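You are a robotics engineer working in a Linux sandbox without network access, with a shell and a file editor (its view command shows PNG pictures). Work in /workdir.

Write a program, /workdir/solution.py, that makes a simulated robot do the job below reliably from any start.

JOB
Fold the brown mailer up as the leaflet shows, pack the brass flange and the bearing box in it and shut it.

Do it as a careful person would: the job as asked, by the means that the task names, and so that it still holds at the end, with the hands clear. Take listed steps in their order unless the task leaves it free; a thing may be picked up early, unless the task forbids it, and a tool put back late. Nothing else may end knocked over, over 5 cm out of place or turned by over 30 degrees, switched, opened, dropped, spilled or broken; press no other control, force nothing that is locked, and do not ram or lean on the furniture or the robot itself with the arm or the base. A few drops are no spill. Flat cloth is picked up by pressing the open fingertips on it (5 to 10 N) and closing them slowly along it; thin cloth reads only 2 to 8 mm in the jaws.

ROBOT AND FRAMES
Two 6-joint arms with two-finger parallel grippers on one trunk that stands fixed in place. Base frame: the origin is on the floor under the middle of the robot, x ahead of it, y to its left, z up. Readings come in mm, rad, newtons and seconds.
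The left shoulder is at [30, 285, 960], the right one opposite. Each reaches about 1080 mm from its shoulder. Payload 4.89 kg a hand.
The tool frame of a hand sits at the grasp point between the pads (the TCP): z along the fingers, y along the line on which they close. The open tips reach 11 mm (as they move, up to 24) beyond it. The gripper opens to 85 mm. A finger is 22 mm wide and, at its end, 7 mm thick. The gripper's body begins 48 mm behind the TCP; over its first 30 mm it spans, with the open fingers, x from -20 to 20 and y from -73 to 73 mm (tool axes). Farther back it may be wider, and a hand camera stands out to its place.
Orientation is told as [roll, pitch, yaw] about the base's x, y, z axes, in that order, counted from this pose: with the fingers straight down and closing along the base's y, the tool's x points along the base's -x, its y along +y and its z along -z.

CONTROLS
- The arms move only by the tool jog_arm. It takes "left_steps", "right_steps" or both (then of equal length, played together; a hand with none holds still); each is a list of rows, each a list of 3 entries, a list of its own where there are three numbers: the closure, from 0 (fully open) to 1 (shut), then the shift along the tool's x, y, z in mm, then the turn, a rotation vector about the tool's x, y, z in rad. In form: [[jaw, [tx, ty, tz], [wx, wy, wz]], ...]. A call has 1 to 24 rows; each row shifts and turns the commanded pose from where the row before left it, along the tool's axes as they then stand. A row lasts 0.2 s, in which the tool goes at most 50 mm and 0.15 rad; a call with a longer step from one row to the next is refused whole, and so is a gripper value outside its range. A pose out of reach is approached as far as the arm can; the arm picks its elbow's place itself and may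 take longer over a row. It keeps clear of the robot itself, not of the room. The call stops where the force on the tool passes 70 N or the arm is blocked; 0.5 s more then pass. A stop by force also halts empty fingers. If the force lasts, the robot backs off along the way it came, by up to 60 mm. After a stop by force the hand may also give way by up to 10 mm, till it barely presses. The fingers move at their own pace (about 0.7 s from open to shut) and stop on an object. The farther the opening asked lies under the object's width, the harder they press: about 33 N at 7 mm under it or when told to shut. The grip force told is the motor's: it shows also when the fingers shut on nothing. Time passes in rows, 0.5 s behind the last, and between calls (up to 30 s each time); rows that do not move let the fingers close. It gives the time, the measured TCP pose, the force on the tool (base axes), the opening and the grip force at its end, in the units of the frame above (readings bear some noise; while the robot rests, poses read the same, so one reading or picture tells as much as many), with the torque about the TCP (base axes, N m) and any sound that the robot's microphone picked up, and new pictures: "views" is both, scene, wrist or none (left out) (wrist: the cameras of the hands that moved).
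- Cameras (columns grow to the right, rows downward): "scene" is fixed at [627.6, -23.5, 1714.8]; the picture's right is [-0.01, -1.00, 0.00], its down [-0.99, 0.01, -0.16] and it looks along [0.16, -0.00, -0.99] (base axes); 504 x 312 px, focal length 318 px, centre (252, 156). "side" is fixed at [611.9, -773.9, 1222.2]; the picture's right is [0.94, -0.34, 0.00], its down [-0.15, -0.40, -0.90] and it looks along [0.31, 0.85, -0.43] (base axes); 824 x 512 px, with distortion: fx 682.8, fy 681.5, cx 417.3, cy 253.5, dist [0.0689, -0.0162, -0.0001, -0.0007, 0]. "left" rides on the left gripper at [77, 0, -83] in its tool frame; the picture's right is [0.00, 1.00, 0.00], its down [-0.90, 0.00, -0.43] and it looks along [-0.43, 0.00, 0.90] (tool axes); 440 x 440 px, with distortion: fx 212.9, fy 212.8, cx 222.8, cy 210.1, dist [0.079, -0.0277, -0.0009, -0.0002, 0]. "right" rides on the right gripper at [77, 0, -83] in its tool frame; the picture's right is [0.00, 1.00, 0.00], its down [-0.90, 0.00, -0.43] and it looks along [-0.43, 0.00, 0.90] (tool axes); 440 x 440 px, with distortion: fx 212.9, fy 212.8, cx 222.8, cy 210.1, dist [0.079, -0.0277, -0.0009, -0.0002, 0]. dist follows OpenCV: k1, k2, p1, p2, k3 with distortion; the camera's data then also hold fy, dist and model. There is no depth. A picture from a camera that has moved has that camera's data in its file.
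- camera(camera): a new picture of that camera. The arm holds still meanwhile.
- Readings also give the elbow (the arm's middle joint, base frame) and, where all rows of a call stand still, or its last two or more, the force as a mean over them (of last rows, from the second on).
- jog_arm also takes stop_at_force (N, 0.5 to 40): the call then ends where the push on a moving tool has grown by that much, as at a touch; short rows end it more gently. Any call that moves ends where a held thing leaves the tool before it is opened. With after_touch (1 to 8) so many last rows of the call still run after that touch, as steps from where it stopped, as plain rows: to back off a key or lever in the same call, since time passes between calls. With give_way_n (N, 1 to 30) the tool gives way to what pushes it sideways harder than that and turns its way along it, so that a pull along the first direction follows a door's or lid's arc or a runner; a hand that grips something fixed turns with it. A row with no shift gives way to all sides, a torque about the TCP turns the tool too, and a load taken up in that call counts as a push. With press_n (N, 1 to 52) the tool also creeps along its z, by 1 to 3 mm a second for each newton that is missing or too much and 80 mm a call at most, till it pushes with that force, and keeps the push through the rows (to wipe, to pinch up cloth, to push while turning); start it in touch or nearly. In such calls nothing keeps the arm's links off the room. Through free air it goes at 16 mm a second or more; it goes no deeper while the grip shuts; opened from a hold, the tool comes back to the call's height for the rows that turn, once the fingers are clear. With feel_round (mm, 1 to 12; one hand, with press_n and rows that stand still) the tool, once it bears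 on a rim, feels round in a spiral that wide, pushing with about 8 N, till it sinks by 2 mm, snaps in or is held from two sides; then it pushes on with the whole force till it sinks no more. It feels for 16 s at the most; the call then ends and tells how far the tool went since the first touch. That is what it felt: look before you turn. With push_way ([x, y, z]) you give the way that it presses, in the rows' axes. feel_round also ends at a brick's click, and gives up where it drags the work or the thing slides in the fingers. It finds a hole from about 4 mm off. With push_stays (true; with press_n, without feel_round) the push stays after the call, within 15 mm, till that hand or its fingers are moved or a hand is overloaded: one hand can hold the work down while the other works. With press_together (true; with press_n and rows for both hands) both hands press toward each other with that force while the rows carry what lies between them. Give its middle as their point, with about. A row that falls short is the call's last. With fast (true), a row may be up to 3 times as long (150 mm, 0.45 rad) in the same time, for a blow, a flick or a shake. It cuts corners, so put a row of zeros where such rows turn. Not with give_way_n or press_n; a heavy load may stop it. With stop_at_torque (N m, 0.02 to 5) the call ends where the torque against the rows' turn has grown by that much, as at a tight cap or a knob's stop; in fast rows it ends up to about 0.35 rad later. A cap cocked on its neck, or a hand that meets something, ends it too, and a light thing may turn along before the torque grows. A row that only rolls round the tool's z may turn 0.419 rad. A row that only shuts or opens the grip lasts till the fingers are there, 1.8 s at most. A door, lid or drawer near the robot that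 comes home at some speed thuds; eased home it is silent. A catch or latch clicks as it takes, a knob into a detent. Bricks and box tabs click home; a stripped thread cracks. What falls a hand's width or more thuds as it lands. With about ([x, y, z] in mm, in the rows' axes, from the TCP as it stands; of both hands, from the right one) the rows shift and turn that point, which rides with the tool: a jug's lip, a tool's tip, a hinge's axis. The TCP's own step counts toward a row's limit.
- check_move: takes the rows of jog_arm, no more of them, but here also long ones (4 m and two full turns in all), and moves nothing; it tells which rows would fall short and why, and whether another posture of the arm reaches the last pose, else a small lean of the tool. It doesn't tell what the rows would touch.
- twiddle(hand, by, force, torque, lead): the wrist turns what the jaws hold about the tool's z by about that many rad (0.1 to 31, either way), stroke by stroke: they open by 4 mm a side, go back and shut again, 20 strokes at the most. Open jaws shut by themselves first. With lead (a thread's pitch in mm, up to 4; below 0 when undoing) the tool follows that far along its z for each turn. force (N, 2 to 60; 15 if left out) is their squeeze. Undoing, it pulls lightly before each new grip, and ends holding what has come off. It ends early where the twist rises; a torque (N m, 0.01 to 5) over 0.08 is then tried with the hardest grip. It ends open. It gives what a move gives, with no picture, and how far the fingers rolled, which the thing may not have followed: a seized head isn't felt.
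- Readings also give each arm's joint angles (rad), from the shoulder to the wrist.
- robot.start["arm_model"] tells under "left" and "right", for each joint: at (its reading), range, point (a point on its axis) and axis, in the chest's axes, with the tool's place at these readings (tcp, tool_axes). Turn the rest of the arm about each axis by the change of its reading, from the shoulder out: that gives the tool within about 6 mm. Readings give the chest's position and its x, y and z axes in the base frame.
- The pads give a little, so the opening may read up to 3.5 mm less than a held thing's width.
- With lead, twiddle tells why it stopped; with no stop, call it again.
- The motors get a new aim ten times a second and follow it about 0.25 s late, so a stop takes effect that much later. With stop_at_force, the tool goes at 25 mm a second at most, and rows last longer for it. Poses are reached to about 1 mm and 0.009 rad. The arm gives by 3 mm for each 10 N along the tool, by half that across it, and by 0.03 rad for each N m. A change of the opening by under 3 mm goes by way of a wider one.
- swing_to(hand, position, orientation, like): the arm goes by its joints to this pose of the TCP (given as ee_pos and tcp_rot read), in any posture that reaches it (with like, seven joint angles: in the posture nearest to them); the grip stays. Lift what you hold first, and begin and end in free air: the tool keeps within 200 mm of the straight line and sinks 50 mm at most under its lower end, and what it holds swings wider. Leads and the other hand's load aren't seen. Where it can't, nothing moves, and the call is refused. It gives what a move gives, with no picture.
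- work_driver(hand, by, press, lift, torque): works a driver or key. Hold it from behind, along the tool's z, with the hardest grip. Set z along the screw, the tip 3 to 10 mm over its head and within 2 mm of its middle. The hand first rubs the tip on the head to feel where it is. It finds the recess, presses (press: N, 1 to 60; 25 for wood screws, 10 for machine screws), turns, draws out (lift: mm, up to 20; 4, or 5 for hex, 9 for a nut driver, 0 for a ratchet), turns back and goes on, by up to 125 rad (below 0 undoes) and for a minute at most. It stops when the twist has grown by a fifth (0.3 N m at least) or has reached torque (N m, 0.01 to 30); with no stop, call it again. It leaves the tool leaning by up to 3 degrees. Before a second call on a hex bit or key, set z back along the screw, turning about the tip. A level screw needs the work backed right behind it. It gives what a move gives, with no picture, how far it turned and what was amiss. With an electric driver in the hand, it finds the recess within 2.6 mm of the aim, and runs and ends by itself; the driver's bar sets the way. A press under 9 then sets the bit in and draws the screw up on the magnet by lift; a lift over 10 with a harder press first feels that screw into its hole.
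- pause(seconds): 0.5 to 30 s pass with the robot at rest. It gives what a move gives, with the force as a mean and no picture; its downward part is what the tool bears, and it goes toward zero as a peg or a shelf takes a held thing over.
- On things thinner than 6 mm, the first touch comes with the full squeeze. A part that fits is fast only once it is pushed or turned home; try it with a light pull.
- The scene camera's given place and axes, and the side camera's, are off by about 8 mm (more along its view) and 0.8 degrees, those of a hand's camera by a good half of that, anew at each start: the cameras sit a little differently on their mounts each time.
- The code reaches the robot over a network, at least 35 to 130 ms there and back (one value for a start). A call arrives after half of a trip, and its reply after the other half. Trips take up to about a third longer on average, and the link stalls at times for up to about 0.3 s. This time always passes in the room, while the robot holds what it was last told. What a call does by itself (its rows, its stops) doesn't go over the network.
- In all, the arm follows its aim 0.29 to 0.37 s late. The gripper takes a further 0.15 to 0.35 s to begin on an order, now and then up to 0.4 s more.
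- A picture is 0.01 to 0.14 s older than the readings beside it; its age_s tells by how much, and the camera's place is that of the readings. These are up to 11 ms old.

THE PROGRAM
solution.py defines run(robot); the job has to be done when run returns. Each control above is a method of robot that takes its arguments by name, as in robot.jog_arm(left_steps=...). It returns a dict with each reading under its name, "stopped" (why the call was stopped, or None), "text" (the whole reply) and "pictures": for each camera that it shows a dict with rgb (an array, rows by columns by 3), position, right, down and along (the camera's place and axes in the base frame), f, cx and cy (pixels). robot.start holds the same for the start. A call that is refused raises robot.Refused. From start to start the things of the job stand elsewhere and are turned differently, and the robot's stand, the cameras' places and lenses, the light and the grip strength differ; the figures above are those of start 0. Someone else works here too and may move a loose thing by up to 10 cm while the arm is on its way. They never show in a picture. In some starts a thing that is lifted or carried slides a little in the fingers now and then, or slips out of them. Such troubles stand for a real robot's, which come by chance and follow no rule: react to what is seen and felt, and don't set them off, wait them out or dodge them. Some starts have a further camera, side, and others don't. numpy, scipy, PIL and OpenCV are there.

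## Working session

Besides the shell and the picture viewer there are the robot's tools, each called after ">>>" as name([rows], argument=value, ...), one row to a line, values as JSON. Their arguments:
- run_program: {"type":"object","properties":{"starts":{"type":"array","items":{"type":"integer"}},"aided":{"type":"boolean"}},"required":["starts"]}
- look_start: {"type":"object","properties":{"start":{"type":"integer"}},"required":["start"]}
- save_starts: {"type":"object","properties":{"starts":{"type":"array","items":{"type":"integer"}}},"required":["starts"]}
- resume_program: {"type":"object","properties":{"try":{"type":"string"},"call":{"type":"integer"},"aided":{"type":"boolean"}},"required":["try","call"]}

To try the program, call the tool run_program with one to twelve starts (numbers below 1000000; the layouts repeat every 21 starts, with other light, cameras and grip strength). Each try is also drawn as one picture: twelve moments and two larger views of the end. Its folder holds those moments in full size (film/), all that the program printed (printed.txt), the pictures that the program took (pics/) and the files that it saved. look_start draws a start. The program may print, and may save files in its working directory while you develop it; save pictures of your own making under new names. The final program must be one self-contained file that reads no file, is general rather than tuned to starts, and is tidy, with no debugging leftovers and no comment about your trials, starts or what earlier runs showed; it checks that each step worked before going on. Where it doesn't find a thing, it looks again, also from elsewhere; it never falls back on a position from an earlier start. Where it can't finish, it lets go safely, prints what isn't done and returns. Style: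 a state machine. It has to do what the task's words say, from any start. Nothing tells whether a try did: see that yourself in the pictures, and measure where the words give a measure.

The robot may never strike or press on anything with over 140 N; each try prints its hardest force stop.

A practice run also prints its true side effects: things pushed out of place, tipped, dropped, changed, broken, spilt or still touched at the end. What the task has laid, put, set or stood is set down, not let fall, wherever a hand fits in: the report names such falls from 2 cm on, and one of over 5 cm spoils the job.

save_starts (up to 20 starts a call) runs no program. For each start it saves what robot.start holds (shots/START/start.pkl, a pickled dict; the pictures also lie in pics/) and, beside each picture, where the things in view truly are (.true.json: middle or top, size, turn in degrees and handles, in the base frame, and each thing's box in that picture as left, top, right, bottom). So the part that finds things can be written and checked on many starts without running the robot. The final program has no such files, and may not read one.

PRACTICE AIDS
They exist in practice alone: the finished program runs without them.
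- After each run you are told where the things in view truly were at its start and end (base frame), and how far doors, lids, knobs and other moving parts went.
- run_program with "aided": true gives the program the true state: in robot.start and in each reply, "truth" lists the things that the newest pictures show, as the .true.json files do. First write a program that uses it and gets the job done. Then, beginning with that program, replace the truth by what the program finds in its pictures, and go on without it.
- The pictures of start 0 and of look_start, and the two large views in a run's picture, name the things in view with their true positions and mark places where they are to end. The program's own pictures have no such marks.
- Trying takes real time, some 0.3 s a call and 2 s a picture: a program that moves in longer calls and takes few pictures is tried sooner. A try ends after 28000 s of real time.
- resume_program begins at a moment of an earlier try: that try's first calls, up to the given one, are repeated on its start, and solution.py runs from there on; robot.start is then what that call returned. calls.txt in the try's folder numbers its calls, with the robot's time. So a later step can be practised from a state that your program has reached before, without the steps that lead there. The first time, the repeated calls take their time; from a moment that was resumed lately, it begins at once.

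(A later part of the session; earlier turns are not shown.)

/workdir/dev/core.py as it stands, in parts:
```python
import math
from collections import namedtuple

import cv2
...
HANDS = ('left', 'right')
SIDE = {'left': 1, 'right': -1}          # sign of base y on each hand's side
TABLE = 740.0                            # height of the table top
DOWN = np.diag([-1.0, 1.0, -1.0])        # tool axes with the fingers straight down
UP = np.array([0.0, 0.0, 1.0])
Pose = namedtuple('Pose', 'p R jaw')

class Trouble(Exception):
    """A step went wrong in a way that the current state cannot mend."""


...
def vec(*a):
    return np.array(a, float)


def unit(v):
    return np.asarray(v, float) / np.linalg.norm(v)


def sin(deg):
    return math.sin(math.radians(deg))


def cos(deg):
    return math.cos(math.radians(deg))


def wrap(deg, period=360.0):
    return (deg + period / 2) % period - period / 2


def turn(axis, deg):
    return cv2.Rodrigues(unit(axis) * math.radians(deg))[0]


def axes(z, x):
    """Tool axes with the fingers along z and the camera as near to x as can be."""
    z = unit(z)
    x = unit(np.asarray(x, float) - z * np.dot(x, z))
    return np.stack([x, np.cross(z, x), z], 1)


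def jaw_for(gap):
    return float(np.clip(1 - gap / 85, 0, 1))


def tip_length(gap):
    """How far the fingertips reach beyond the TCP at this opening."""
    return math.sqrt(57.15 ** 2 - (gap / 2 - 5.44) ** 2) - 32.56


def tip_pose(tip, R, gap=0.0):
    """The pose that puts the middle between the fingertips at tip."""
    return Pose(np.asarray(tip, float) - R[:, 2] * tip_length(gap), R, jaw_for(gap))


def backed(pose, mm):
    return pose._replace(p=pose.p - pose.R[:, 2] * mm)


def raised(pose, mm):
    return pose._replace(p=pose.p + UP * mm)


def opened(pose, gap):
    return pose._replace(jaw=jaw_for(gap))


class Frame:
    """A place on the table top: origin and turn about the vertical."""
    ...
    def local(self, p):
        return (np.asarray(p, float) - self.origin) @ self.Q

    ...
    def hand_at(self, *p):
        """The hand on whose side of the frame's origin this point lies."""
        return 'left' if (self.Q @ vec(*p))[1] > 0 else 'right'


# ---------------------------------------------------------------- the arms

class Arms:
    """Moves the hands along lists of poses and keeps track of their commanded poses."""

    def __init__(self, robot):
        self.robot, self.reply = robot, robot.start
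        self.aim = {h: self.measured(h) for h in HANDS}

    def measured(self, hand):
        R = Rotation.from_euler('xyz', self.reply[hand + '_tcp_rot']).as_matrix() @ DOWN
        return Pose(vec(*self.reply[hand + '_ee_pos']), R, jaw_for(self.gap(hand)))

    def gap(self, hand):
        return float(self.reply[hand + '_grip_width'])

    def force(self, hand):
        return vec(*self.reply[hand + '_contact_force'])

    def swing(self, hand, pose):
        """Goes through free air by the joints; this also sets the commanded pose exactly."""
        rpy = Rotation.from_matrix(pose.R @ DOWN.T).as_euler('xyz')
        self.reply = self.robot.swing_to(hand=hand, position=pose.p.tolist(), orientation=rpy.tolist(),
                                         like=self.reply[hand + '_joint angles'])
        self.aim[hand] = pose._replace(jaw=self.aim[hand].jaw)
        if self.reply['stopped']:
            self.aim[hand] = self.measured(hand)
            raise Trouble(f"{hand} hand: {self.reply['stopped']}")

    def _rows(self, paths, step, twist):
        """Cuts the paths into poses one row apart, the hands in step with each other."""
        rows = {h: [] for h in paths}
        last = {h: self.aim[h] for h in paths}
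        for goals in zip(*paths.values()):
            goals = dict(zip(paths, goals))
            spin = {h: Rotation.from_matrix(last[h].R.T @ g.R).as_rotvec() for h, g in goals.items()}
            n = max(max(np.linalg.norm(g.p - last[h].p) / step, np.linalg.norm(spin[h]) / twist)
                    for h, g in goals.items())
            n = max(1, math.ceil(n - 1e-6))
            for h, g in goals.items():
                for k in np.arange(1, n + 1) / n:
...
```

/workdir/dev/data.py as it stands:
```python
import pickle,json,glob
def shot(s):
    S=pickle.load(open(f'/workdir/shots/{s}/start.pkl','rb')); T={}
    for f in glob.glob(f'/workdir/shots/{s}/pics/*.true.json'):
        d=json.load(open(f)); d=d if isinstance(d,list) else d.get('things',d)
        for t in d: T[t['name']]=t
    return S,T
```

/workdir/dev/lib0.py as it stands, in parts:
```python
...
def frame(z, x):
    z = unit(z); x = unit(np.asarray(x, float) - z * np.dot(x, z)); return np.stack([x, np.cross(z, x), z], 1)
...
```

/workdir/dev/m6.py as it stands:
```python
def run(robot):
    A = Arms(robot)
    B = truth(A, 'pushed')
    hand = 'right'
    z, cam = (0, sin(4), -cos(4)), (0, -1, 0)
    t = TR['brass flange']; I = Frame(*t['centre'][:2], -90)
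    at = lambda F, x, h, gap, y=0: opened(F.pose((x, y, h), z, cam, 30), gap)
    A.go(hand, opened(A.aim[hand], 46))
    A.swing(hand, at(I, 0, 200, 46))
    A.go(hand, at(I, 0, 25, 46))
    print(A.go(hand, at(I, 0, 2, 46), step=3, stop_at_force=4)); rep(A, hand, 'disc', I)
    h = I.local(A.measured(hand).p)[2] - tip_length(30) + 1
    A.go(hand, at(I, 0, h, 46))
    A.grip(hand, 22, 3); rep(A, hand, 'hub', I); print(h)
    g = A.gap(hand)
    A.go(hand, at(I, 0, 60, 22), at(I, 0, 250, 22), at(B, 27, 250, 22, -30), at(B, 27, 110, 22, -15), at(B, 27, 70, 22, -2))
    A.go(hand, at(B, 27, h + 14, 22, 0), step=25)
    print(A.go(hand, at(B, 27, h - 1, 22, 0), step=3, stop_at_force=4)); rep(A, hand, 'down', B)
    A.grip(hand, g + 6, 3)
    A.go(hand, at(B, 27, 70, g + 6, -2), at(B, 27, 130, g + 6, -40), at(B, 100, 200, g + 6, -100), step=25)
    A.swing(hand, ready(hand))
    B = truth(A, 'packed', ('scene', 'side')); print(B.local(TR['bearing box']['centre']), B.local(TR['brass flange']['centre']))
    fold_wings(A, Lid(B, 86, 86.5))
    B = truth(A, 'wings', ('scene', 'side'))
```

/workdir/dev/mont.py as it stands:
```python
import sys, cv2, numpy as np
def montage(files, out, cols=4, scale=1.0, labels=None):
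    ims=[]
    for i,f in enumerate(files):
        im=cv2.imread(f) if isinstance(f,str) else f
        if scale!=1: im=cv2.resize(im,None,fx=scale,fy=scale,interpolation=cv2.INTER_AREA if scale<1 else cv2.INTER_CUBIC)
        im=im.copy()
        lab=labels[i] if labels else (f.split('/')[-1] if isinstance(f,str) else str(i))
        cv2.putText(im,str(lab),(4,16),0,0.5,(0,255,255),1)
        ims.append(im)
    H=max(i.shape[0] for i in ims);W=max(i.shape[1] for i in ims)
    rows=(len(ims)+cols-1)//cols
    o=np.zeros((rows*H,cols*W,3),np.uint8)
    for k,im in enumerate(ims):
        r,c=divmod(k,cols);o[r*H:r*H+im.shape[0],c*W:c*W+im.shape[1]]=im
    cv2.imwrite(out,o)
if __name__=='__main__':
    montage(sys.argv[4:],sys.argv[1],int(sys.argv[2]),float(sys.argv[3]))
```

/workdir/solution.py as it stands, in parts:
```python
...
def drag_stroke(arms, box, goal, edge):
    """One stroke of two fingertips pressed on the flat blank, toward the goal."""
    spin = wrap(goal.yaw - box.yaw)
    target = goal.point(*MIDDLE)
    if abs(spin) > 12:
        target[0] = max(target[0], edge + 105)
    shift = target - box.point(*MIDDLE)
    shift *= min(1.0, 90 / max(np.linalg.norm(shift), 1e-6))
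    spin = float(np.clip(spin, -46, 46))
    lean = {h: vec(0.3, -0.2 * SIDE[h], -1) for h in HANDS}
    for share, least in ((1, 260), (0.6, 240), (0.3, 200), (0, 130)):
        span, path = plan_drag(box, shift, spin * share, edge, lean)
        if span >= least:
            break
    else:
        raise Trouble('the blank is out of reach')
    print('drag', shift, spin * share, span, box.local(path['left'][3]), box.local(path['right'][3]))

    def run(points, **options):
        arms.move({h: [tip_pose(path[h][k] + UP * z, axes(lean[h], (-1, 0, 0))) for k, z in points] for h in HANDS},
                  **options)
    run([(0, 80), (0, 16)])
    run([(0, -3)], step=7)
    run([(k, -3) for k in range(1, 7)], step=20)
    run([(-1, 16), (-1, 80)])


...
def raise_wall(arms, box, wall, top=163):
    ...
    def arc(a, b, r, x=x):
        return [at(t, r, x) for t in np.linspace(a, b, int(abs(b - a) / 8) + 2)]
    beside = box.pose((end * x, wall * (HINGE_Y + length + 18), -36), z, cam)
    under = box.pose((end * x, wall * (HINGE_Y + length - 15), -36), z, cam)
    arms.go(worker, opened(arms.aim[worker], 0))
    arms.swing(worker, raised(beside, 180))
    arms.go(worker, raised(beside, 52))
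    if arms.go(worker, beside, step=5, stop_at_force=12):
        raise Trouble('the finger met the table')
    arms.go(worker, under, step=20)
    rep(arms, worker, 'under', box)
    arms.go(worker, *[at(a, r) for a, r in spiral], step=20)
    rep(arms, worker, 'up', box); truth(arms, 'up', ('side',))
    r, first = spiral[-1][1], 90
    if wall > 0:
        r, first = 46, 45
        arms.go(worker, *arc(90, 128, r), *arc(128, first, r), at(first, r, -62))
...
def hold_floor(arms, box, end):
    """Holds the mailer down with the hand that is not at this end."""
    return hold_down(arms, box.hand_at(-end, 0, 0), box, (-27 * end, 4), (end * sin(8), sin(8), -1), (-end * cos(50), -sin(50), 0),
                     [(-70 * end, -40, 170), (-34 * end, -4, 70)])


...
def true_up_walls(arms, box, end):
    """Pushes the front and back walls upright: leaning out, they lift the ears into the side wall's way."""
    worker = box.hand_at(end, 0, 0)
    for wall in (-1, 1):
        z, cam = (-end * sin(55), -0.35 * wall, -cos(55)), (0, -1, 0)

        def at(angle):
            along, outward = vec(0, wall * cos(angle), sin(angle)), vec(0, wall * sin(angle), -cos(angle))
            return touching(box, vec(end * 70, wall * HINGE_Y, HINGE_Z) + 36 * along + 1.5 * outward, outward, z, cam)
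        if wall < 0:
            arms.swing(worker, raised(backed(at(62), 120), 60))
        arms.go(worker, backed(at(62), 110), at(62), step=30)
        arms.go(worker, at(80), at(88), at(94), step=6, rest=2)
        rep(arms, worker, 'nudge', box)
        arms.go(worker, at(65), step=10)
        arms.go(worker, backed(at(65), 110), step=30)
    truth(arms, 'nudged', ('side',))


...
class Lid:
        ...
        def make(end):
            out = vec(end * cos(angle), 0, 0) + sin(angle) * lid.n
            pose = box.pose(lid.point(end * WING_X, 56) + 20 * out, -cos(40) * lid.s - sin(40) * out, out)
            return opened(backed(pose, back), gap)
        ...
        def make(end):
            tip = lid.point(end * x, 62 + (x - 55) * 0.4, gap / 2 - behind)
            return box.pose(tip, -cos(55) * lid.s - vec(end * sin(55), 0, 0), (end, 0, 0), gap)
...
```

View /workdir/view/a.png

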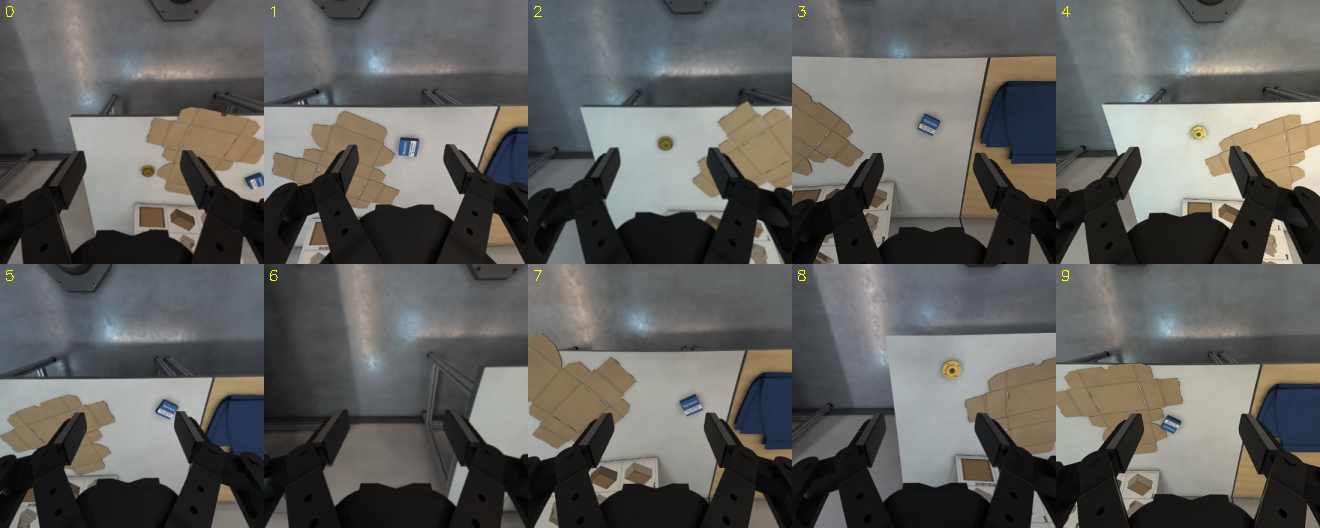

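```bash
cd /workdir
cp dev/core.py dev/p1_core.py
cat > dev/p2_vision.py <<'E'


# ---------------------------------------------------------------- the mailer's shape
# In the mailer's frame X runs to the right and Y toward the lid. "end" is a sign of X, "wall" a sign of Y.

CARD = 3.0
HINGE_Y, HINGE_Z, WALL_HEIGHT = 54.1, 1.5, 59.0
SIDE_X, EAR_X, WING_X, LID_LENGTH = 88.2, 84.8, 77.0, 104.5
MIDDLE = vec(0, 50, 0)                   # middle of the flat blank
BLANK_RADIUS = 233.0

Panel = namedtuple('Panel', 'parent hinge axis corners points outward')


def make_panel(parent, hinge, away, corners):
    """A panel of the flat blank that reaches from its crease in the direction away."""
    corners = np.array([(x, y, HINGE_Z) for x, y in corners], float)
    points, outward = [], []
    for a, b in zip(corners, np.roll(corners, -1, 0)):
        count = int(np.linalg.norm(b - a) / 6)
        points += [a + (b - a) * (k + 0.5) / count for k in range(count)]
        outward += [np.cross(unit(b - a), UP)] * count
    sense = np.sign(cv2.contourArea(corners[:, :2].astype(np.float32), True))
    return Panel(parent, vec(*hinge, HINGE_Z), np.cross(vec(*away, 0), UP), corners, np.array(points), sense * np.array(outward))


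def make_panels():
    def across_x(*half):
        return list(half) + [(-x, y) for x, y in half[::-1]]

    def across_y(end, *half):
        return [(end * x, y) for x, y in half] + [(end * x, -y) for x, y in half[::-1]]
    panels = {
        'floor': make_panel(None, (0, 0), (0, 1), across_x((88.2, -54.1), (88.2, 54.1))),
        ('wall', -1): make_panel('floor', (0, -HINGE_Y), (0, -1),
                                 across_x((3, -103.5), (8, -107), (10, -113.1), (85, -113.1), (85, -54.1))),
        ('wall', 1): make_panel('floor', (0, HINGE_Y), (0, 1), across_x((85, 54.1), (85, 113.1))),
        'lid': make_panel(('wall', 1), (0, 113.1), (0, 1), across_x((77, 113.1), (77, 217.6))),
        'tuck': make_panel('lid', (0, 217.6), (0, 1), across_x((75, 217.6), (75, 250), (70, 263), (57, 270)))}
    for end in (-1, 1):
        for wall in (-1, 1):
            panels['ear', wall, end] = make_panel(('wall', wall), (end * EAR_X, 0), (end, 0), [
                (end * x, wall * y) for x, y in ((85, 111), (109, 109.5), (134.5, 95.5), (134.5, 61.5), (131, 57.3), (85, 57))])
        panels['wing', end] = make_panel('lid', (end * WING_X, 0), (end, 0), [
            (end * (WING_X + d), 113.1 + s) for s, d in ((3, 0), (7, 15), (16, 29), (30, 41), (47, 49), (82, 49), (100, 0))])
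        panels['outer', end] = make_panel('floor', (end * SIDE_X, 0), (end, 0), across_y(end, (88.2, 55.5), (147.2, 55.5)))
        panels['top', end] = make_panel(('outer', end), (end * 147.2, 0), (end, 0), across_y(end, (147.2, 55), (154, 55)))
        panels['inner', end] = make_panel(('top', end), (end * 154, 0), (end, 0), across_y(
            end, (154, 52), (211, 48.5), (211, 37), (214, 36), (214, 20.5), (211, 19.5)))
    return panels


PANELS = make_panels()


class Mailer(Frame):
    """The mailer's place, and how far each panel is folded (degrees)."""

    def __init__(self, x, y, yaw, folds=None):
        super().__init__(x, y, yaw)
        self.folds = {name: 0.0 for name in PANELS} | (folds or {})

    def changed(self, folds=None, by=(0, 0, 0)):
        return Mailer(self.origin[0] + by[0], self.origin[1] + by[1], self.yaw + by[2], self.folds | (folds or {}))

    def placed_panels(self):
        """Each panel with the turn and shift that take it from the flat blank to the base frame."""
        places = {None: (self.Q, self.origin)}
        for name, panel in PANELS.items():
            R, t = places[panel.parent]
            fold = turn(panel.axis, self.folds[name])
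            places[name] = R @ fold, t + R @ (panel.hinge - fold @ panel.hinge)
            yield (panel, *places[name])

    def faces(self):
        return [(panel.corners + z * UP) @ R.T + t for panel, R, t in self.placed_panels() for z in (-CARD / 2, 0, CARD / 2)]

    def rim(self):
        """Points along all panels' edges, with the directions out of the panel and off its face."""
        parts = [(panel.points @ R.T + t, panel.outward @ R.T, np.tile(R[:, 2], (len(panel.points), 1)))
                 for panel, R, t in self.placed_panels()]
        return [np.concatenate(part) for part in zip(*parts)]


# ---------------------------------------------------------------- pictures

def sample(image, uv):
    uv = np.asarray(uv, np.float32)
    return cv2.remap(image, uv[..., 0], uv[..., 1], cv2.INTER_LINEAR)


class Plan:
    """A patch of a level plane cut into square cells; rows run along base x, columns along base y."""

    def __init__(self, middle, reach, cell, height):
        self.cell = cell
        x, y = (m + cell * np.arange(-int(r / cell), int(r / cell) + 1) for m, r in zip(middle, reach))
        self.points = np.stack(np.meshgrid(x, y, [TABLE + height], indexing='ij'), -1)[:, :, 0]


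class View:
    """A picture freed of distortion, with its colours taken relative to the table's grey."""

    def __init__(self, name, picture, errors, fingertip=None):
        self.name, self.errors = name, errors
        self.position = vec(*picture['position'])
        self.axes = np.array([picture[k] for k in ('right', 'down', 'along')], float)
        self.focal, self.centre = vec(picture['f'], picture.get('fy', picture['f'])), vec(picture['cx'], picture['cy'])
        lens = np.array([[self.focal[0], 0, self.centre[0]], [0, self.focal[1], self.centre[1]], [0, 0, 1]])
        dist = np.asarray(picture.get('dist', np.zeros(5)), float)
        rgb = cv2.undistort(np.asarray(picture['rgb'], np.float32), lens, dist)
        self.valid = cv2.erode((cv2.undistort(np.ones(rgb.shape[:2], np.float32), lens, dist) > 0.99).astype(np.float32), None)
        if fingertip is not None:
            self.valid[int(self.project(fingertip)[1]) - 6:] = 0
        darkest = rgb.min(2) * self.valid
        white = np.median(rgb[darkest >= np.percentile(darkest[self.valid > 0], 90)], 0)
        r, g, b = cv2.split(cv2.GaussianBlur(rgb / white, None, 0.7))
        self.light, self.tan = (r + g + b) / 3, r - b
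        self.warm, self.yellow = (r - b) / (r + g + b + 0.15), (2 * g - r - b) / (r + g + b + 0.15)
        self.card = np.clip((self.warm - 0.07) / 0.04, -1, 1) * self.valid

    def project(self, points, error=None):
        """error: how far the camera is from where it is said to be (mm, then degrees, in its own axes)."""
        error = self.errors[self.name] if error is None else error
        seen = ((points - self.position) @ self.axes.T - error[:3]) @ cv2.Rodrigues(np.radians(error[3:]))[0]
        return seen[..., :2] / np.maximum(seen[..., 2:], 1) * self.focal + self.centre

    def from_above(self, image, plan):
        return sample(image * self.valid, self.project(plan.points))

    def silhouette(self, mailer, zoom=1):
        mask = np.zeros(np.multiply(self.valid.shape, zoom), np.uint8)
        for face in mailer.faces():
            corners = (np.clip(self.project(face), -2000, 2000) + 0.5) * zoom - 0.5
            cv2.fillPoly(mask, [np.round(16 * corners).astype(np.int32)], 1, shift=4)
        return mask

    def match_outline(self, mailer, reach):
        """Pairs the rim points on the mailer's outline with the nearest card edges within reach (px).

        Returns their indices, the face they lie on, the outline's normals, the edges' places, and which were found.
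        """
        points, outward, off = mailer.rim()
        uv = self.project(points)
        along = self.project(points + np.cross(outward, off)) - uv
        normal = along[:, ::-1] * (1, -1) / (np.linalg.norm(along, axis=1, keepdims=True) + 1e-9)
        normal *= np.sign(np.sum(normal * (self.project(points + outward) - uv), 1))[:, None]
        face = np.sign(np.sum(normal * (self.project(points + off) - uv), 1))[:, None] * CARD / 2
        uv = self.project(points + face * off)
        probes = uv[:, None] + normal[:, None] * vec(-3, -1.5, 1, 2.5, 4)[:, None]
        covered = sample(self.silhouette(mailer, 2).astype(np.float32), 2 * probes + 0.5) > 0.5
        index = np.flatnonzero((covered == (1, 1, 0, 0, 0)).all(1) & (sample(self.valid, probes) > 0.99).all(1))
        if not len(index):
            return index, face[index], normal[index], uv[index], np.zeros(0, bool)
        face, normal, uv = face[index], normal[index], uv[index]
        steps = np.arange(-reach, reach + 0.1, 0.25)

        def profile(image, shift):
            return sample(image, uv[:, None] + normal[:, None] * (steps + shift)[:, None])
        fall = profile(self.tan, -1) - profile(self.tan, 1)
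        edge = (fall >= np.roll(fall, 1, 1)) & (fall >= np.roll(fall, -1, 1)) & (fall > 0.02)
        edge &= (profile(self.card, -2.5) > 0) & (profile(self.card, 2.5) < 0)
        edge[:, [0, -1]] = False
        best = np.argmax(edge * fall / (1 + (steps / reach) ** 2), 1)
        return index, face, normal, uv + normal * steps[best, None], edge.any(1)


def fit_mailer(views, mailer, free=(), calibrate=False, reaches=(12, 8, 5, 3, 3)):
    """Fits the mailer's place, the folds in free and, if asked, the cameras' errors to the card's outline.

    Returns the mailer and the share of its outline that the pictures bear out.
    """
    errors = views[0].errors
    cameras = sorted({view.name for view in views}) if calibrate else []
    spread = np.concatenate([[50, 50, 20], [4] * len(free)]
                            + [np.repeat((3, 0.3), 3) * (2 if name == 'scene' else 1) for name in cameras])
    first = np.concatenate([[0, 0, 0], [mailer.folds[name] for name in free]] + [np.zeros(6) for _ in cameras])
    x = first.copy()

    def unpack(x):
        return (mailer.changed(dict(zip(free, x[3:])), x[:3]),
                errors | dict(zip(cameras, x[3 + len(free):].reshape(-1, 6))))

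    def misses(x):
        shape, error = unpack(x)
        points, _, off = shape.rim()
        return np.concatenate([np.sum(normal * (view.project(points[i] + face * off[i], error[view.name]) - edge), 1)
                               for view, (i, face, normal, edge, _) in zip(views, matches)])
    for reach in reaches:
        matches = [view.match_outline(unpack(x)[0], reach) for view in views]
        found = np.concatenate([match[4] for match in matches])
        if found.sum() < 30:
            return mailer, 0.0
        miss = misses(x)
        slope = np.stack([(misses(x + 0.05 * e) - miss) / 0.05 for e in np.eye(len(x))], 1)
        step = np.zeros(len(x))
        for _ in range(6):
            weight = found / (1 + ((miss + slope @ step) / (reach / 5)) ** 2)
            step = -np.linalg.solve(slope.T * weight @ slope + np.diag(spread ** -2.0),
                                    slope.T * weight @ miss + (x - first) / spread ** 2)
        x += step
        errors.update(unpack(x)[1])
    return unpack(x)[0], float(np.mean(found & (np.abs(misses(x)) < 1.5)))


def search_mailer(views, mailer, reach, turns):
    """Coarse search: slides the mailer's silhouette over the table, up to reach (x, y) away, at each of the turns."""
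    wide, near = (Plan(mailer.origin[:2], np.add(r, 400), 4, CARD) for r in (reach, (0, 0)))
    cards = [view.from_above(view.card, wide) for view in views]
    best = -np.inf, mailer
    for angle in turns:
        score = 0
        for view, card in zip(views, cards):
            inside = sample(view.silhouette(mailer.changed(by=(0, 0, angle))).astype(np.float32), view.project(near.points))
            score = score + cv2.matchTemplate(card, 2 * inside - cv2.dilate(inside, None, iterations=6), cv2.TM_CCORR)
        shift = (np.unravel_index(np.argmax(score), score.shape) - (np.array(score.shape) - 1) / 2) * wide.cell
        if score.max() > best[0]:
            best = score.max(), mailer.changed(by=(*shift, angle))
    return best[1]


def likeliest(views, shapes):
    """Of these mailers, the one that covers most card and least else; the first one wins a near tie."""
    scores = [sum(np.sum(view.card * view.silhouette(shape)) for view in views) for shape in shapes]
    return shapes[int(np.argmax(scores)) if max(scores) > scores[0] + 40 else 0]
E
cat > dev/v1.py <<'E'
import sys,time; sys.path.insert(0,'/workdir/dev')
from data import shot
exec(open('/workdir/dev/p1_core.py').read()+open('/workdir/dev/p2_vision.py').read())
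np.set_printoptions(precision=1,suppress=True,linewidth=200)
for s in range(20):
    S,T=shot(s); err={k:np.zeros(6) for k in ('scene','left','right')}
    V=[View('scene',S['pictures']['scene'],err)]
    t=time.time(); m=search_mailer(V,Mailer(800,50,0),(300,450),range(0,360,5)); t1=time.time()-t
    m2,q=fit_mailer(V,m)
    tr=T['brown mailer']
    print(s,m.origin[:2]-tr['centre'][:2],round(wrap(m.yaw-tr['yaw']),1),m2.origin[:2]-tr['centre'][:2],round(wrap(m2.yaw-tr['yaw']),1),round(q,2),round(t1,1),round(time.time()-t,1))
E
python3 --version; python3 dev/v1.py
```

```text
Python 3.13.15
0 [30. 13.] -1.0 [28.3 10.1] 0.8 0.98 0.4 0.5
1 [-11.  17.] 0.0 [-11.4  16.8] -0.7 1.0 0.4 0.4
2 [6. 4.] 1.0 [5.4 2.1] 0.4 1.0 0.4 0.4
3 [ 7. -5.] 2.0 [ 9.3 -5. ] 0.2 1.0 0.4 0.4
4 [  7. -15.] 1.0 [  4.8 -13.8] 0.2 0.96 0.4 0.4
5 [1. 2.] 0.0 [2.3 1.5] 0.2 1.0 0.4 0.4
6 [-3.  8.] -2.0 [-2.9  6.4] 0.3 1.0 0.4 0.4
7 [-3.  1.] -1.0 [-2.6  1. ] 0.4 1.0 0.4 0.4
8 [7. 5.] -1.0 [9.  2.2] 0.4 1.0 0.4 0.4
9 [-8. 14.] -2.0 [-8.9  9.5] -0.0 0.99 0.4 0.4
10 [-6. -2.] 0.0 [-4.9 -0.5] -0.2 1.0 0.4 0.4
11 [ 2. -4.] -2.0 [ 2.1 -2.8] -0.1 1.0 0.4 0.4
12 [4. 6.] -2.0 [4.1 0.4] 0.1 0.76 0.4 0.4
13 [-27.   9.] 1.0 [-24.    7.7] 0.3 0.99 0.4 0.4
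14 [-13.  11.] -2.0 [-14.6   9.8] -0.1 1.0 0.4 0.4
15 [10. -2.] 1.0 [10.8 -3.6] 1.0 0.97 0.4 0.4
16 [-11. -10.] 1.0 [ -8.2 -13.1] 0.3 1.0 0.4 0.4
17 [-14.  -3.] 2.0 [-16.5  -3.3] -0.3 1.0 0.4 0.4
18 [ 6. 12.] 0.0 [ 3.3 10.3] -0.3 0.83 0.4 0.4
19 [-8.  3.] 0.0 [-6.4  3.4] -0.0 0.74 0.4 0.4
```

```bash
cd /workdir && python3 -c "
import cv2,sys,glob
sys.path.insert(0,'dev')
from mont import montage
fs=['runs/031_start8/pics/299_left.png']+sorted(glob.glob('runs/032_start8/pics/*left.png'))[-2:]
montage([cv2.imread(f) for f in fs],'view/a.png',3,1,[f[-12:] for f in fs])
"
```

```text
(no output)
```

View /workdir/view/a.png

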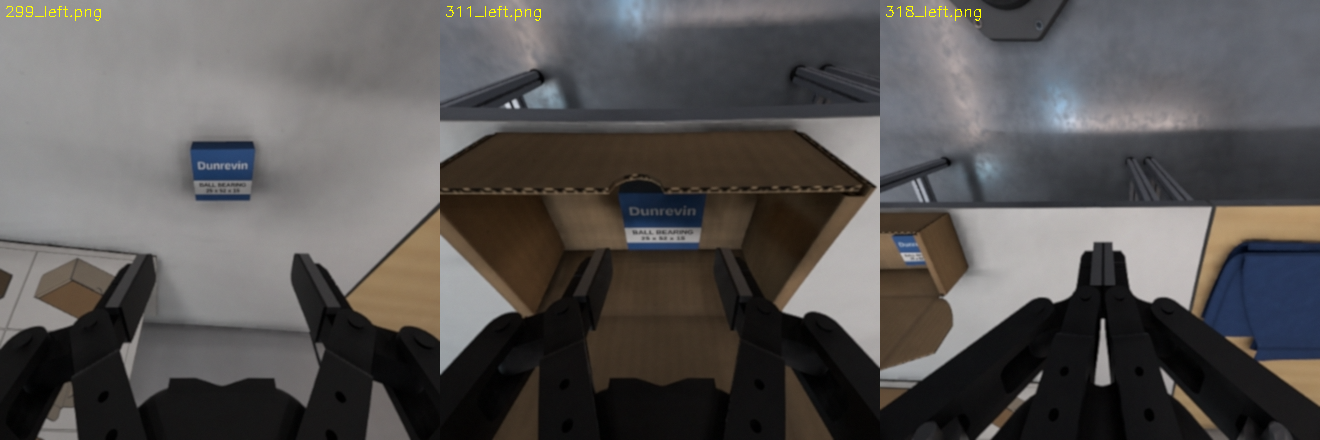

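```bash
cd /workdir && cat >> dev/p2_vision.py <<'E'


Item = namedtuple('Item', 'name width height')
BEARING_BOX, FLANGE = Item('bearing box', 56, 18), Item('brass flange', 54, 10)


def find_item(views, item, middle, reach, floor=0.0):
    """The blue or brass patch of the item's size within reach (x, y) of middle, or None."""
    plan = Plan(middle, reach, 1.0, floor + item.height / 2)
    best, place = 30, None
    for view in views:
        colour = -0.07 - view.warm if item is BEARING_BOX else view.yellow - 0.045
        mask = cv2.morphologyEx((view.from_above(colour, plan) > 0).astype(np.uint8), cv2.MORPH_OPEN, np.ones((2, 2)))
        mask = cv2.morphologyEx(mask, cv2.MORPH_CLOSE, cv2.getStructuringElement(cv2.MORPH_ELLIPSE, (25, 25)))
        for contour in cv2.findContours(mask, cv2.RETR_EXTERNAL, cv2.CHAIN_APPROX_SIMPLE)[0]:
            centre, sides, angle = cv2.minAreaRect(contour)
            misfit = np.abs(np.subtract(sides, item.width + 2)).sum()
            if misfit < best and cv2.contourArea(contour) > 0.6 * sides[0] * sides[1]:
                best, place = misfit, Frame(*(plan.points[0, 0, :2] + centre[::-1]), -angle)
    return place


def find_table_edge(views, x, reach):
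    """Base x of the table's front edge, where the dark floor ends: the sharpest rise in brightness near x."""
    plan = Plan((x, 30), (reach, 380), 1.0, 0)
    rise = 0
    for view in views:
        light, bare = view.from_above(view.light, plan), view.from_above(view.card, plan) < -0.99
        rise = rise + np.sum((light[6:] - light[:-6]) * (bare[6:] & bare[:-6]), 1)
    return float(plan.points[3 + np.argmax(rise), 0, 0])


def find_bare_table(views, plan):
    """The cells of the plan in which a picture shows the table's plain grey."""
    bare = np.zeros(plan.points.shape[:2], np.uint8)
    for view in views:
        plain = cv2.morphologyEx(view.light, cv2.MORPH_GRADIENT, np.ones((3, 3))) < 0.07
        bare |= view.from_above(plain & (view.light > 0.68) & (np.abs(view.warm) < 0.035), plan) > 0.99
    return bare
E
cat > dev/v2.py <<'E'
import sys,time; sys.path.insert(0,'/workdir/dev')
from data import shot
from mont import montage
exec(open('/workdir/dev/p1_core.py').read()+open('/workdir/dev/p2_vision.py').read())
np.set_printoptions(precision=1,suppress=True,linewidth=200)
ims=[]
for s in range(20):
    S,T=shot(s); err={k:np.zeros(6) for k in ('scene','left','right')}
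    V=[View('scene',S['pictures']['scene'],err)]
    m=search_mailer(V,Mailer(800,50,0),(300,450),range(0,360,5)); m2,q=fit_mailer(V,m)
    off=m2.origin[:2]-T['brown mailer']['centre'][:2]
    e=find_table_edge(V,620,170); o=[s,round(e-off[0])]; t=time.time()
    for it in (BEARING_BOX,FLANGE):
        f=find_item(V,it,(e+210,50),(240,560))
        o+=[None if f is None else (f.origin[:2]-off-T[it.name]['centre'][:2],round(wrap(f.yaw-T[it.name]['yaw'],90)))] if it.name in T else ['-']
    print(*o,round(time.time()-t,1))
    P=Plan((e+200,50),(260,700),5,0); ims.append(cv2.cvtColor(find_bare_table(V,P)[::-1,::-1]*200,cv2.COLOR_GRAY2BGR))
montage(ims,'view/a.png',4)
E
python3 dev/v2.py
```

```text
0 628 (array([2.9, 5.1]), 1) (array([ 5.7, -2.1]), -1) 0.1
1 580 (array([3.1, 4.2]), 0) (array([-1.6, -1.3]), -44) 0.1
2 629 (array([-0.3,  1.5]), -1) (array([ 4.4, -0.9]), -32) 0.1
3 580 (array([ 0.9, -0.6]), 0) (array([-0.3,  2. ]), -15) 0.1
4 581 (array([ 1.5, -2.1]), 0) (array([2.1, 4.3]), -3) 0.1
5 577 (array([-2.8,  6.5]), 1) (array([ 0.7, -3. ]), 18) 0.1
6 580 (array([-0.2,  2.3]), -1) (array([ 3.5, -0.6]), -2) 0.1
7 680 (array([-13.1,  -3.2]), 1) (array([ 5.6, -2. ]), -20) 0.1
8 578 (array([1.8, 1.9]), 0) (array([ 0.4, -1. ]), -7) 0.1
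9 678 (array([2.6, 1.1]), 1) (array([-2.4, -0.8]), -3) 0.1
10 630 (array([3.3, 3.6]), 0) (array([12.3, -3. ]), -39) 0.1
11 678 (array([-1.,  3.]), 1) (array([ 3.4, -5.7]), -1) 0.1
12 582 (array([ 2. , -2.1]), 0) (array([1.4, 7.1]), 18) 0.1
13 580 (array([-0.6,  1.1]), -1) (array([-0.5,  2.3]), 26) 0.1
14 581 (array([2.9, 1. ]), 1) (array([-0.8,  1.8]), 3) 0.1
15 669 (array([-2. ,  7.7]), 1) (array([12.7,  0.1]), 7) 0.1
16 580 (array([ 0.7, -0.4]), 0) (array([ 3. , -0.8]), -19) 0.1
17 626 (array([1. , 6.3]), -2) (array([-0. , -3.2]), -3) 0.1
18 685 (array([ 5.7, -5.8]), 1) (array([-0.5,  7. ]), 18) 0.1
19 581 (array([-0.3, -3.7]), 0) (array([2.4, 3.1]), 9) 0.1
```

View /workdir/view/a.png

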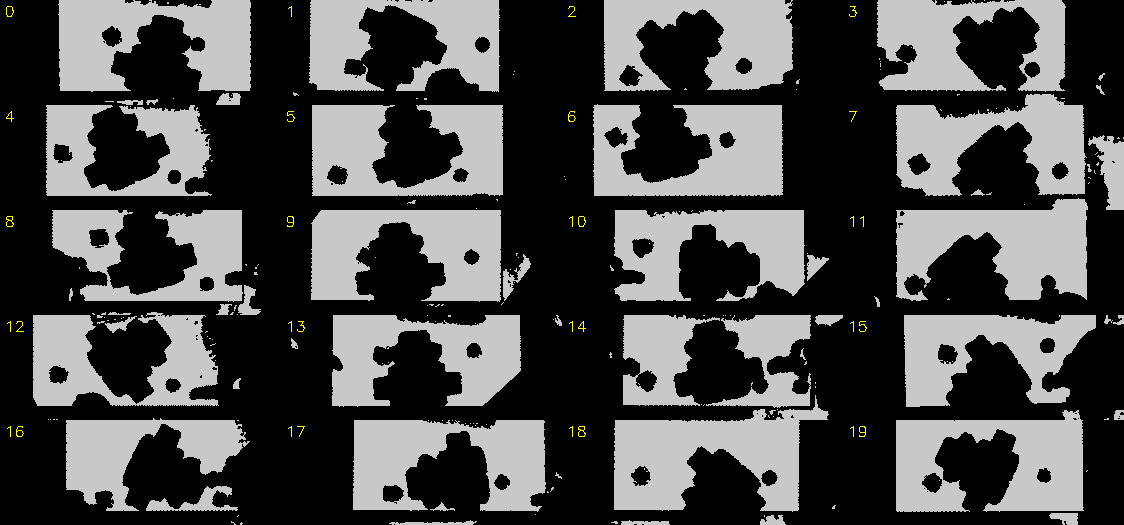

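```bash
cd /workdir && python3 - <<'E'
s=open('dev/core.py').read()
a=s.index('# ---------------------------------------------------------------- the arms')
head=s[:a].replace('''class Trouble(Exception):
    """A step went wrong in a way that the current state cannot mend."""
''','''class Trouble(Exception):
    """A step went wrong; the hands draw back and its state begins anew."""
''')
head='''"""Folds the brown mailer, packs the bearing box and the brass flange in it and shuts it.

The flat blank is dragged till it overhangs the table's edge, so that a fingertip can get under its walls.
The hand cameras, calibrated on the blank, tell the mailer's place and folds between the steps.
Lengths are in mm, angles in degrees and forces in N.
"""
'''+head
arms='''# ---------------------------------------------------------------- the arms

def in_reach(hand, tip, z, spare=0.0):
    """Whether the wrist can stand behind these fingertip places, with the fingers along z."""
    wrist = np.asarray(tip) - 266 * unit(z) - (60, 420 * SIDE[hand], 960)
    return np.hypot(np.hypot(wrist[..., 0], wrist[..., 1]) - 106, wrist[..., 2]) < 808 - spare


class Arms:
    """Moves the hands along lists of poses and keeps track of their commanded poses."""

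    def __init__(self, robot):
        self.robot, self.reply = robot, robot.start
        self.aim = {h: self.measured(h) for h in HANDS}
        self.clicks = 0

    def measured(self, hand):
        R = Rotation.from_euler('xyz', self.reply[hand + '_tcp_rot']).as_matrix() @ DOWN
        return Pose(vec(*self.reply[hand + '_ee_pos']), R, jaw_for(self.gap(hand)))

    def gap(self, hand):
        return float(self.reply[hand + '_grip_width'])

    def force(self, hand):
        return vec(*self.reply.get(hand + '_mean force', self.reply[hand + '_contact_force']))

    def call(self, control, **arguments):
        try:
            self.reply = getattr(self.robot, control)(**arguments)
        except self.robot.Refused as refusal:
            raise Trouble(str(refusal))
        self.clicks += sum(line.count('click') for line in self.reply['text'].splitlines() if 'heard' in line)
        return self.reply['stopped']

    def pause(self, seconds):
        self.call('pause', seconds=seconds)

    def swing(self, hand, pose):
        """Goes through free air by the joints; this also sets the commanded pose exactly."""
        rpy = Rotation.from_matrix(pose.R @ DOWN.T).as_euler('xyz')
        why = self.call('swing_to', hand=hand, position=pose.p.tolist(), orientation=rpy.tolist(),
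                        like=self.reply[hand + '_joint angles'])
        self.aim[hand] = (self.measured(hand) if why else pose)._replace(jaw=self.aim[hand].jaw)
        if why:
            raise Trouble(why)

    def _rows(self, paths, step, twist):
        """Cuts the paths into poses one row apart, the hands in step with each other."""
        rows = {h: [] for h in paths}
        last = {h: self.aim[h] for h in paths}
        for goals in zip(*paths.values()):
            goals = dict(zip(paths, goals))
            spin = {h: Rotation.from_matrix(last[h].R.T @ g.R).as_rotvec() for h, g in goals.items()}
            n = max(max(np.linalg.norm(g.p - last[h].p) / step, np.linalg.norm(spin[h]) / twist)
                    for h, g in goals.items())
            n = max(1, math.ceil(n - 1e-6))
            for h, g in goals.items():
                for k in np.arange(1, n + 1) / n:
                    rows[h].append(Pose(last[h].p + (g.p - last[h].p) * k,
                                        last[h].R @ cv2.Rodrigues(spin[h] * k)[0], g.jaw))
            last = goals
        return rows

    def move(self, paths, step=45.0, twist=0.14, rest=0, loaded=False, **options):
        """paths: hand -> list of poses. Returns True if a force limit in options ended the move.

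        Card that leaves the jaws stops a call too; unless the hand is loaded, the move then goes on.
        """
        rows = self._rows(paths, step, twist)
        rows = {h: rows[h] + rows[h][-1:] * rest for h in rows}
        restarts = 0
        while any(rows.values()):
            steps = {h + '_steps': [[b.jaw, (a.R.T @ (b.p - a.p)).tolist(),
                                     Rotation.from_matrix(a.R.T @ b.R).as_rotvec().tolist()]
                                    for a, b in zip([self.aim[h]] + rows[h], rows[h][:24])] for h in rows}
            why = self.call('jog_arm', views='none', **steps, **options)
            if not why:
                self.aim.update({h: rows[h][:24][-1] for h in rows})
                rows = {h: rows[h][24:] for h in rows}
                continue
            row = re.search(r'row (\\d+)', why)
            row = min(int(row.group(1)) if row else 1, len(next(iter(rows.values())))) - 1
            self.aim.update({h: self.measured(h)._replace(jaw=rows[h][row].jaw) for h in rows})
            if 'as was asked' in why:
                return True
            restarts += 1
            if loaded or 'left the tool' not in why or restarts > 3:
                raise Trouble(why)
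            rows = self._rows({h: rows[h][row:] for h in rows}, step, twist)
        return False

    def go(self, hand, *poses, **options):
        return self.move({hand: list(poses)}, **options)

    def grip(self, hand, gap, rest=2):
        self.go(hand, opened(self.aim[hand], gap), rest=rest)

    def set_out(self, hand, pose):
        """Sets the jaws as the pose has them and swings there."""
        if abs(self.aim[hand].jaw - pose.jaw) > 0.01:
            self.go(hand, self.aim[hand]._replace(jaw=pose.jaw))
        self.swing(hand, pose)

    def stand_by(self, *hands):
        for hand in hands:
            self.swing(hand, standby(hand))
'''
arms=arms.replace('''class Arms:''','''def standby(hand):
    return Pose(vec(520, 330 * SIDE[hand], 960), DOWN, 1.0)


class Arms:''')
open('dev/p1_core.py','w').write(head.replace('import math\n','import math\nimport re\n')+arms)
E
cat >> dev/p2_vision.py <<'E'


def look_pose(target, z, x=(-1, 0, 0), distance=330.0):
    """A pose from which the hand's camera has the target in the middle of what the fingers leave free."""
    R = axes(z, x)
    return Pose(target - distance * R[:, 2] + (0.12 * (distance + 83) - 77) * R[:, 0], R, 1.0)


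class Eyes:
    """Takes the pictures and keeps the cameras' errors."""

    def __init__(self, arms):
        self.arms = arms
        self.errors = {name: np.zeros(6) for name in ('scene', *HANDS)}

    def take(self, camera):
        self.arms.call('camera', camera=camera)
        fingertip = backed(self.arms.measured(camera), -tip_length(0)).p if camera in HANDS else None
        return View(camera, self.arms.reply['pictures'][camera], self.errors, fingertip)

    def overhead(self):
        """The scene camera's picture, with the arms drawn out of it."""
        for hand in HANDS:
            self.arms.swing(hand, Pose(vec(330, 500 * SIDE[hand], 1000), DOWN, 1.0))
        return [self.take('scene')]

    def from_both_sides(self, target, rounds=((0, 330),)):
        """Pictures from both hands, a pair for each roll of the wrists and distance in rounds."""
        views = []
        for roll, distance in rounds:
            for hand in HANDS:
                z = (0.45, -0.5 * SIDE[hand], -1)
                self.arms.swing(hand, look_pose(target, z, turn(z, roll) @ (-1, 0, 0), distance))
            views += [self.take(hand) for hand in HANDS]
        return views
E
cat > dev/p3_steps.py <<'E'


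# ---------------------------------------------------------------- touching the mailer

TIP_HULL = np.array([(sx * x, sy * y, z) for sx in (-1, 1) for sy in (-1, 1)
                     for x, y, z in ((7, 7, 0), (10, 8, -1.2), (11, 13, -6))], float)


def touching(box, point, outward, z, x):
    """The shut fingertip laid against the face of a panel whose middle plane passes through point."""
    stand_off = CARD / 2 + np.max(TIP_HULL @ axes(z, x).T @ -outward)
    return box.pose(point + stand_off * outward, z, x)


def on_wall(box, wall, angle, x, r, z, cam):
    """The fingertip on the outside of the front or back wall, r from its crease, when it stands at this angle."""
    along, outward = vec(0, wall * cos(angle), sin(angle)), vec(0, wall * sin(angle), -cos(angle))
    return touching(box, vec(x, wall * HINGE_Y, HINGE_Z) + r * along, outward, z, cam)


def sweep(first, last, pitch=8):
    return np.linspace(first, last, int(abs(last - first) / pitch) + 2)


def hold_down(arms, hand, box, spot, z, cam, way):
    """Presses the card on the table with the shut fingertip, which comes by the points in way. Returns the way."""
    way = [box.pose(p, z, cam) for p in way] + [raised(touching(box, vec(*spot, HINGE_Z), UP, z, cam), 8)]
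    arms.set_out(hand, way[0])
    arms.go(hand, *way)
    arms.go(hand, backed(raised(way[-1], -18), -2), step=5, rest=1)
    if arms.force(hand)[2] < 8:
        raise Trouble('the holding finger does not bear on the card')
    arms.go(hand, shifted(arms.aim[hand], 0.2 * arms.force(hand) * (1, 1, 0)), rest=1)
    return way


def hold_floor(arms, box, end):
    """Holds the mailer down with the hand that is not at this end."""
    return hold_down(arms, box.hand_at(-end, 0, 0), box, (-27 * end, 4), (end * sin(8), sin(8), -1),
                     (-end * cos(50), -sin(50), 0), [(-70 * end, -40, 170), (-34 * end, -4, 70)])


def release(arms, hand, way):
    arms.go(hand, way[-1], step=7)
    arms.go(hand, *way[::-1])


def dive_under(arms, hand, beside, under):
    """Lowers the fingertip past the table's edge beside a panel, and brings it under the panel."""
    arms.go(hand, raised(beside, 52))
    if arms.go(hand, beside, step=5, stop_at_force=12):
        raise Trouble('the finger met the table')
    arms.go(hand, under, step=20)


def move_mailer(arms, box, goal):
    """Pinches the front wall from above and slides the mailer to the goal."""
    hand = box.hand_at(0, -1, 0) if abs(box.Q[0, 0]) > 0.5 else 'right'
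    cam = (-SIDE[hand], 0, 0)

    def grip(frame, gap, lift=0):
        return opened(frame.pose((0, -HINGE_Y, 28 + lift), -UP, cam), gap)
    arms.set_out(hand, grip(box, 40, 130))
    arms.go(hand, grip(box, 40), step=25)
    arms.grip(hand, 0)
    if not 1.5 < arms.gap(hand) < 6:
        raise Trouble('the front wall is not in the jaws')
    spin = wrap(goal.yaw - box.yaw)
    way = [Frame(*(box.origin + (goal.origin - box.origin) * k)[:2], box.yaw + spin * k) for k in np.linspace(0, 1, 16)]
    arms.go(hand, *[grip(frame, 0, 2) for frame in way], grip(goal, 0), rest=1)
    arms.grip(hand, 28)
    arms.go(hand, grip(goal, 28, 130), step=30)
    arms.stand_by(hand)


# ---------------------------------------------------------------- dragging the flat blank

def find_press_spots():
    """Points of the blank that lie well inside its outline."""
    mask = np.zeros((500, 500), np.uint8)
    for panel in PANELS.values():
        cv2.fillPoly(mask, [np.round(panel.corners[:, :2] + (250, 180)).astype(np.int32)], 1)
    depth = cv2.distanceTransform(cv2.morphologyEx(mask, cv2.MORPH_CLOSE, np.ones((5, 5))), cv2.DIST_L2, 5)
    return np.array([(10 * column - 250, 10 * row - 180, 0) for row, column in np.argwhere(depth[::10, ::10] >= 22)], float)


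PRESS_SPOTS = find_press_spots()
DRAG_LEAN = {h: vec(0.3, -0.2 * SIDE[h], -1) for h in HANDS}


def plan_drag(box, shift, spin, edge):
    """Two fingertip paths, as far apart as can be, that shift and turn the blank so. They overshoot, as fingers slip."""
    tips = np.stack([box.point(*MIDDLE) + shift * (0.5 + k / 0.8)
                     + (PRESS_SPOTS - MIDDLE) @ turn(UP, box.yaw + spin * (0.5 + k / 0.78)).T
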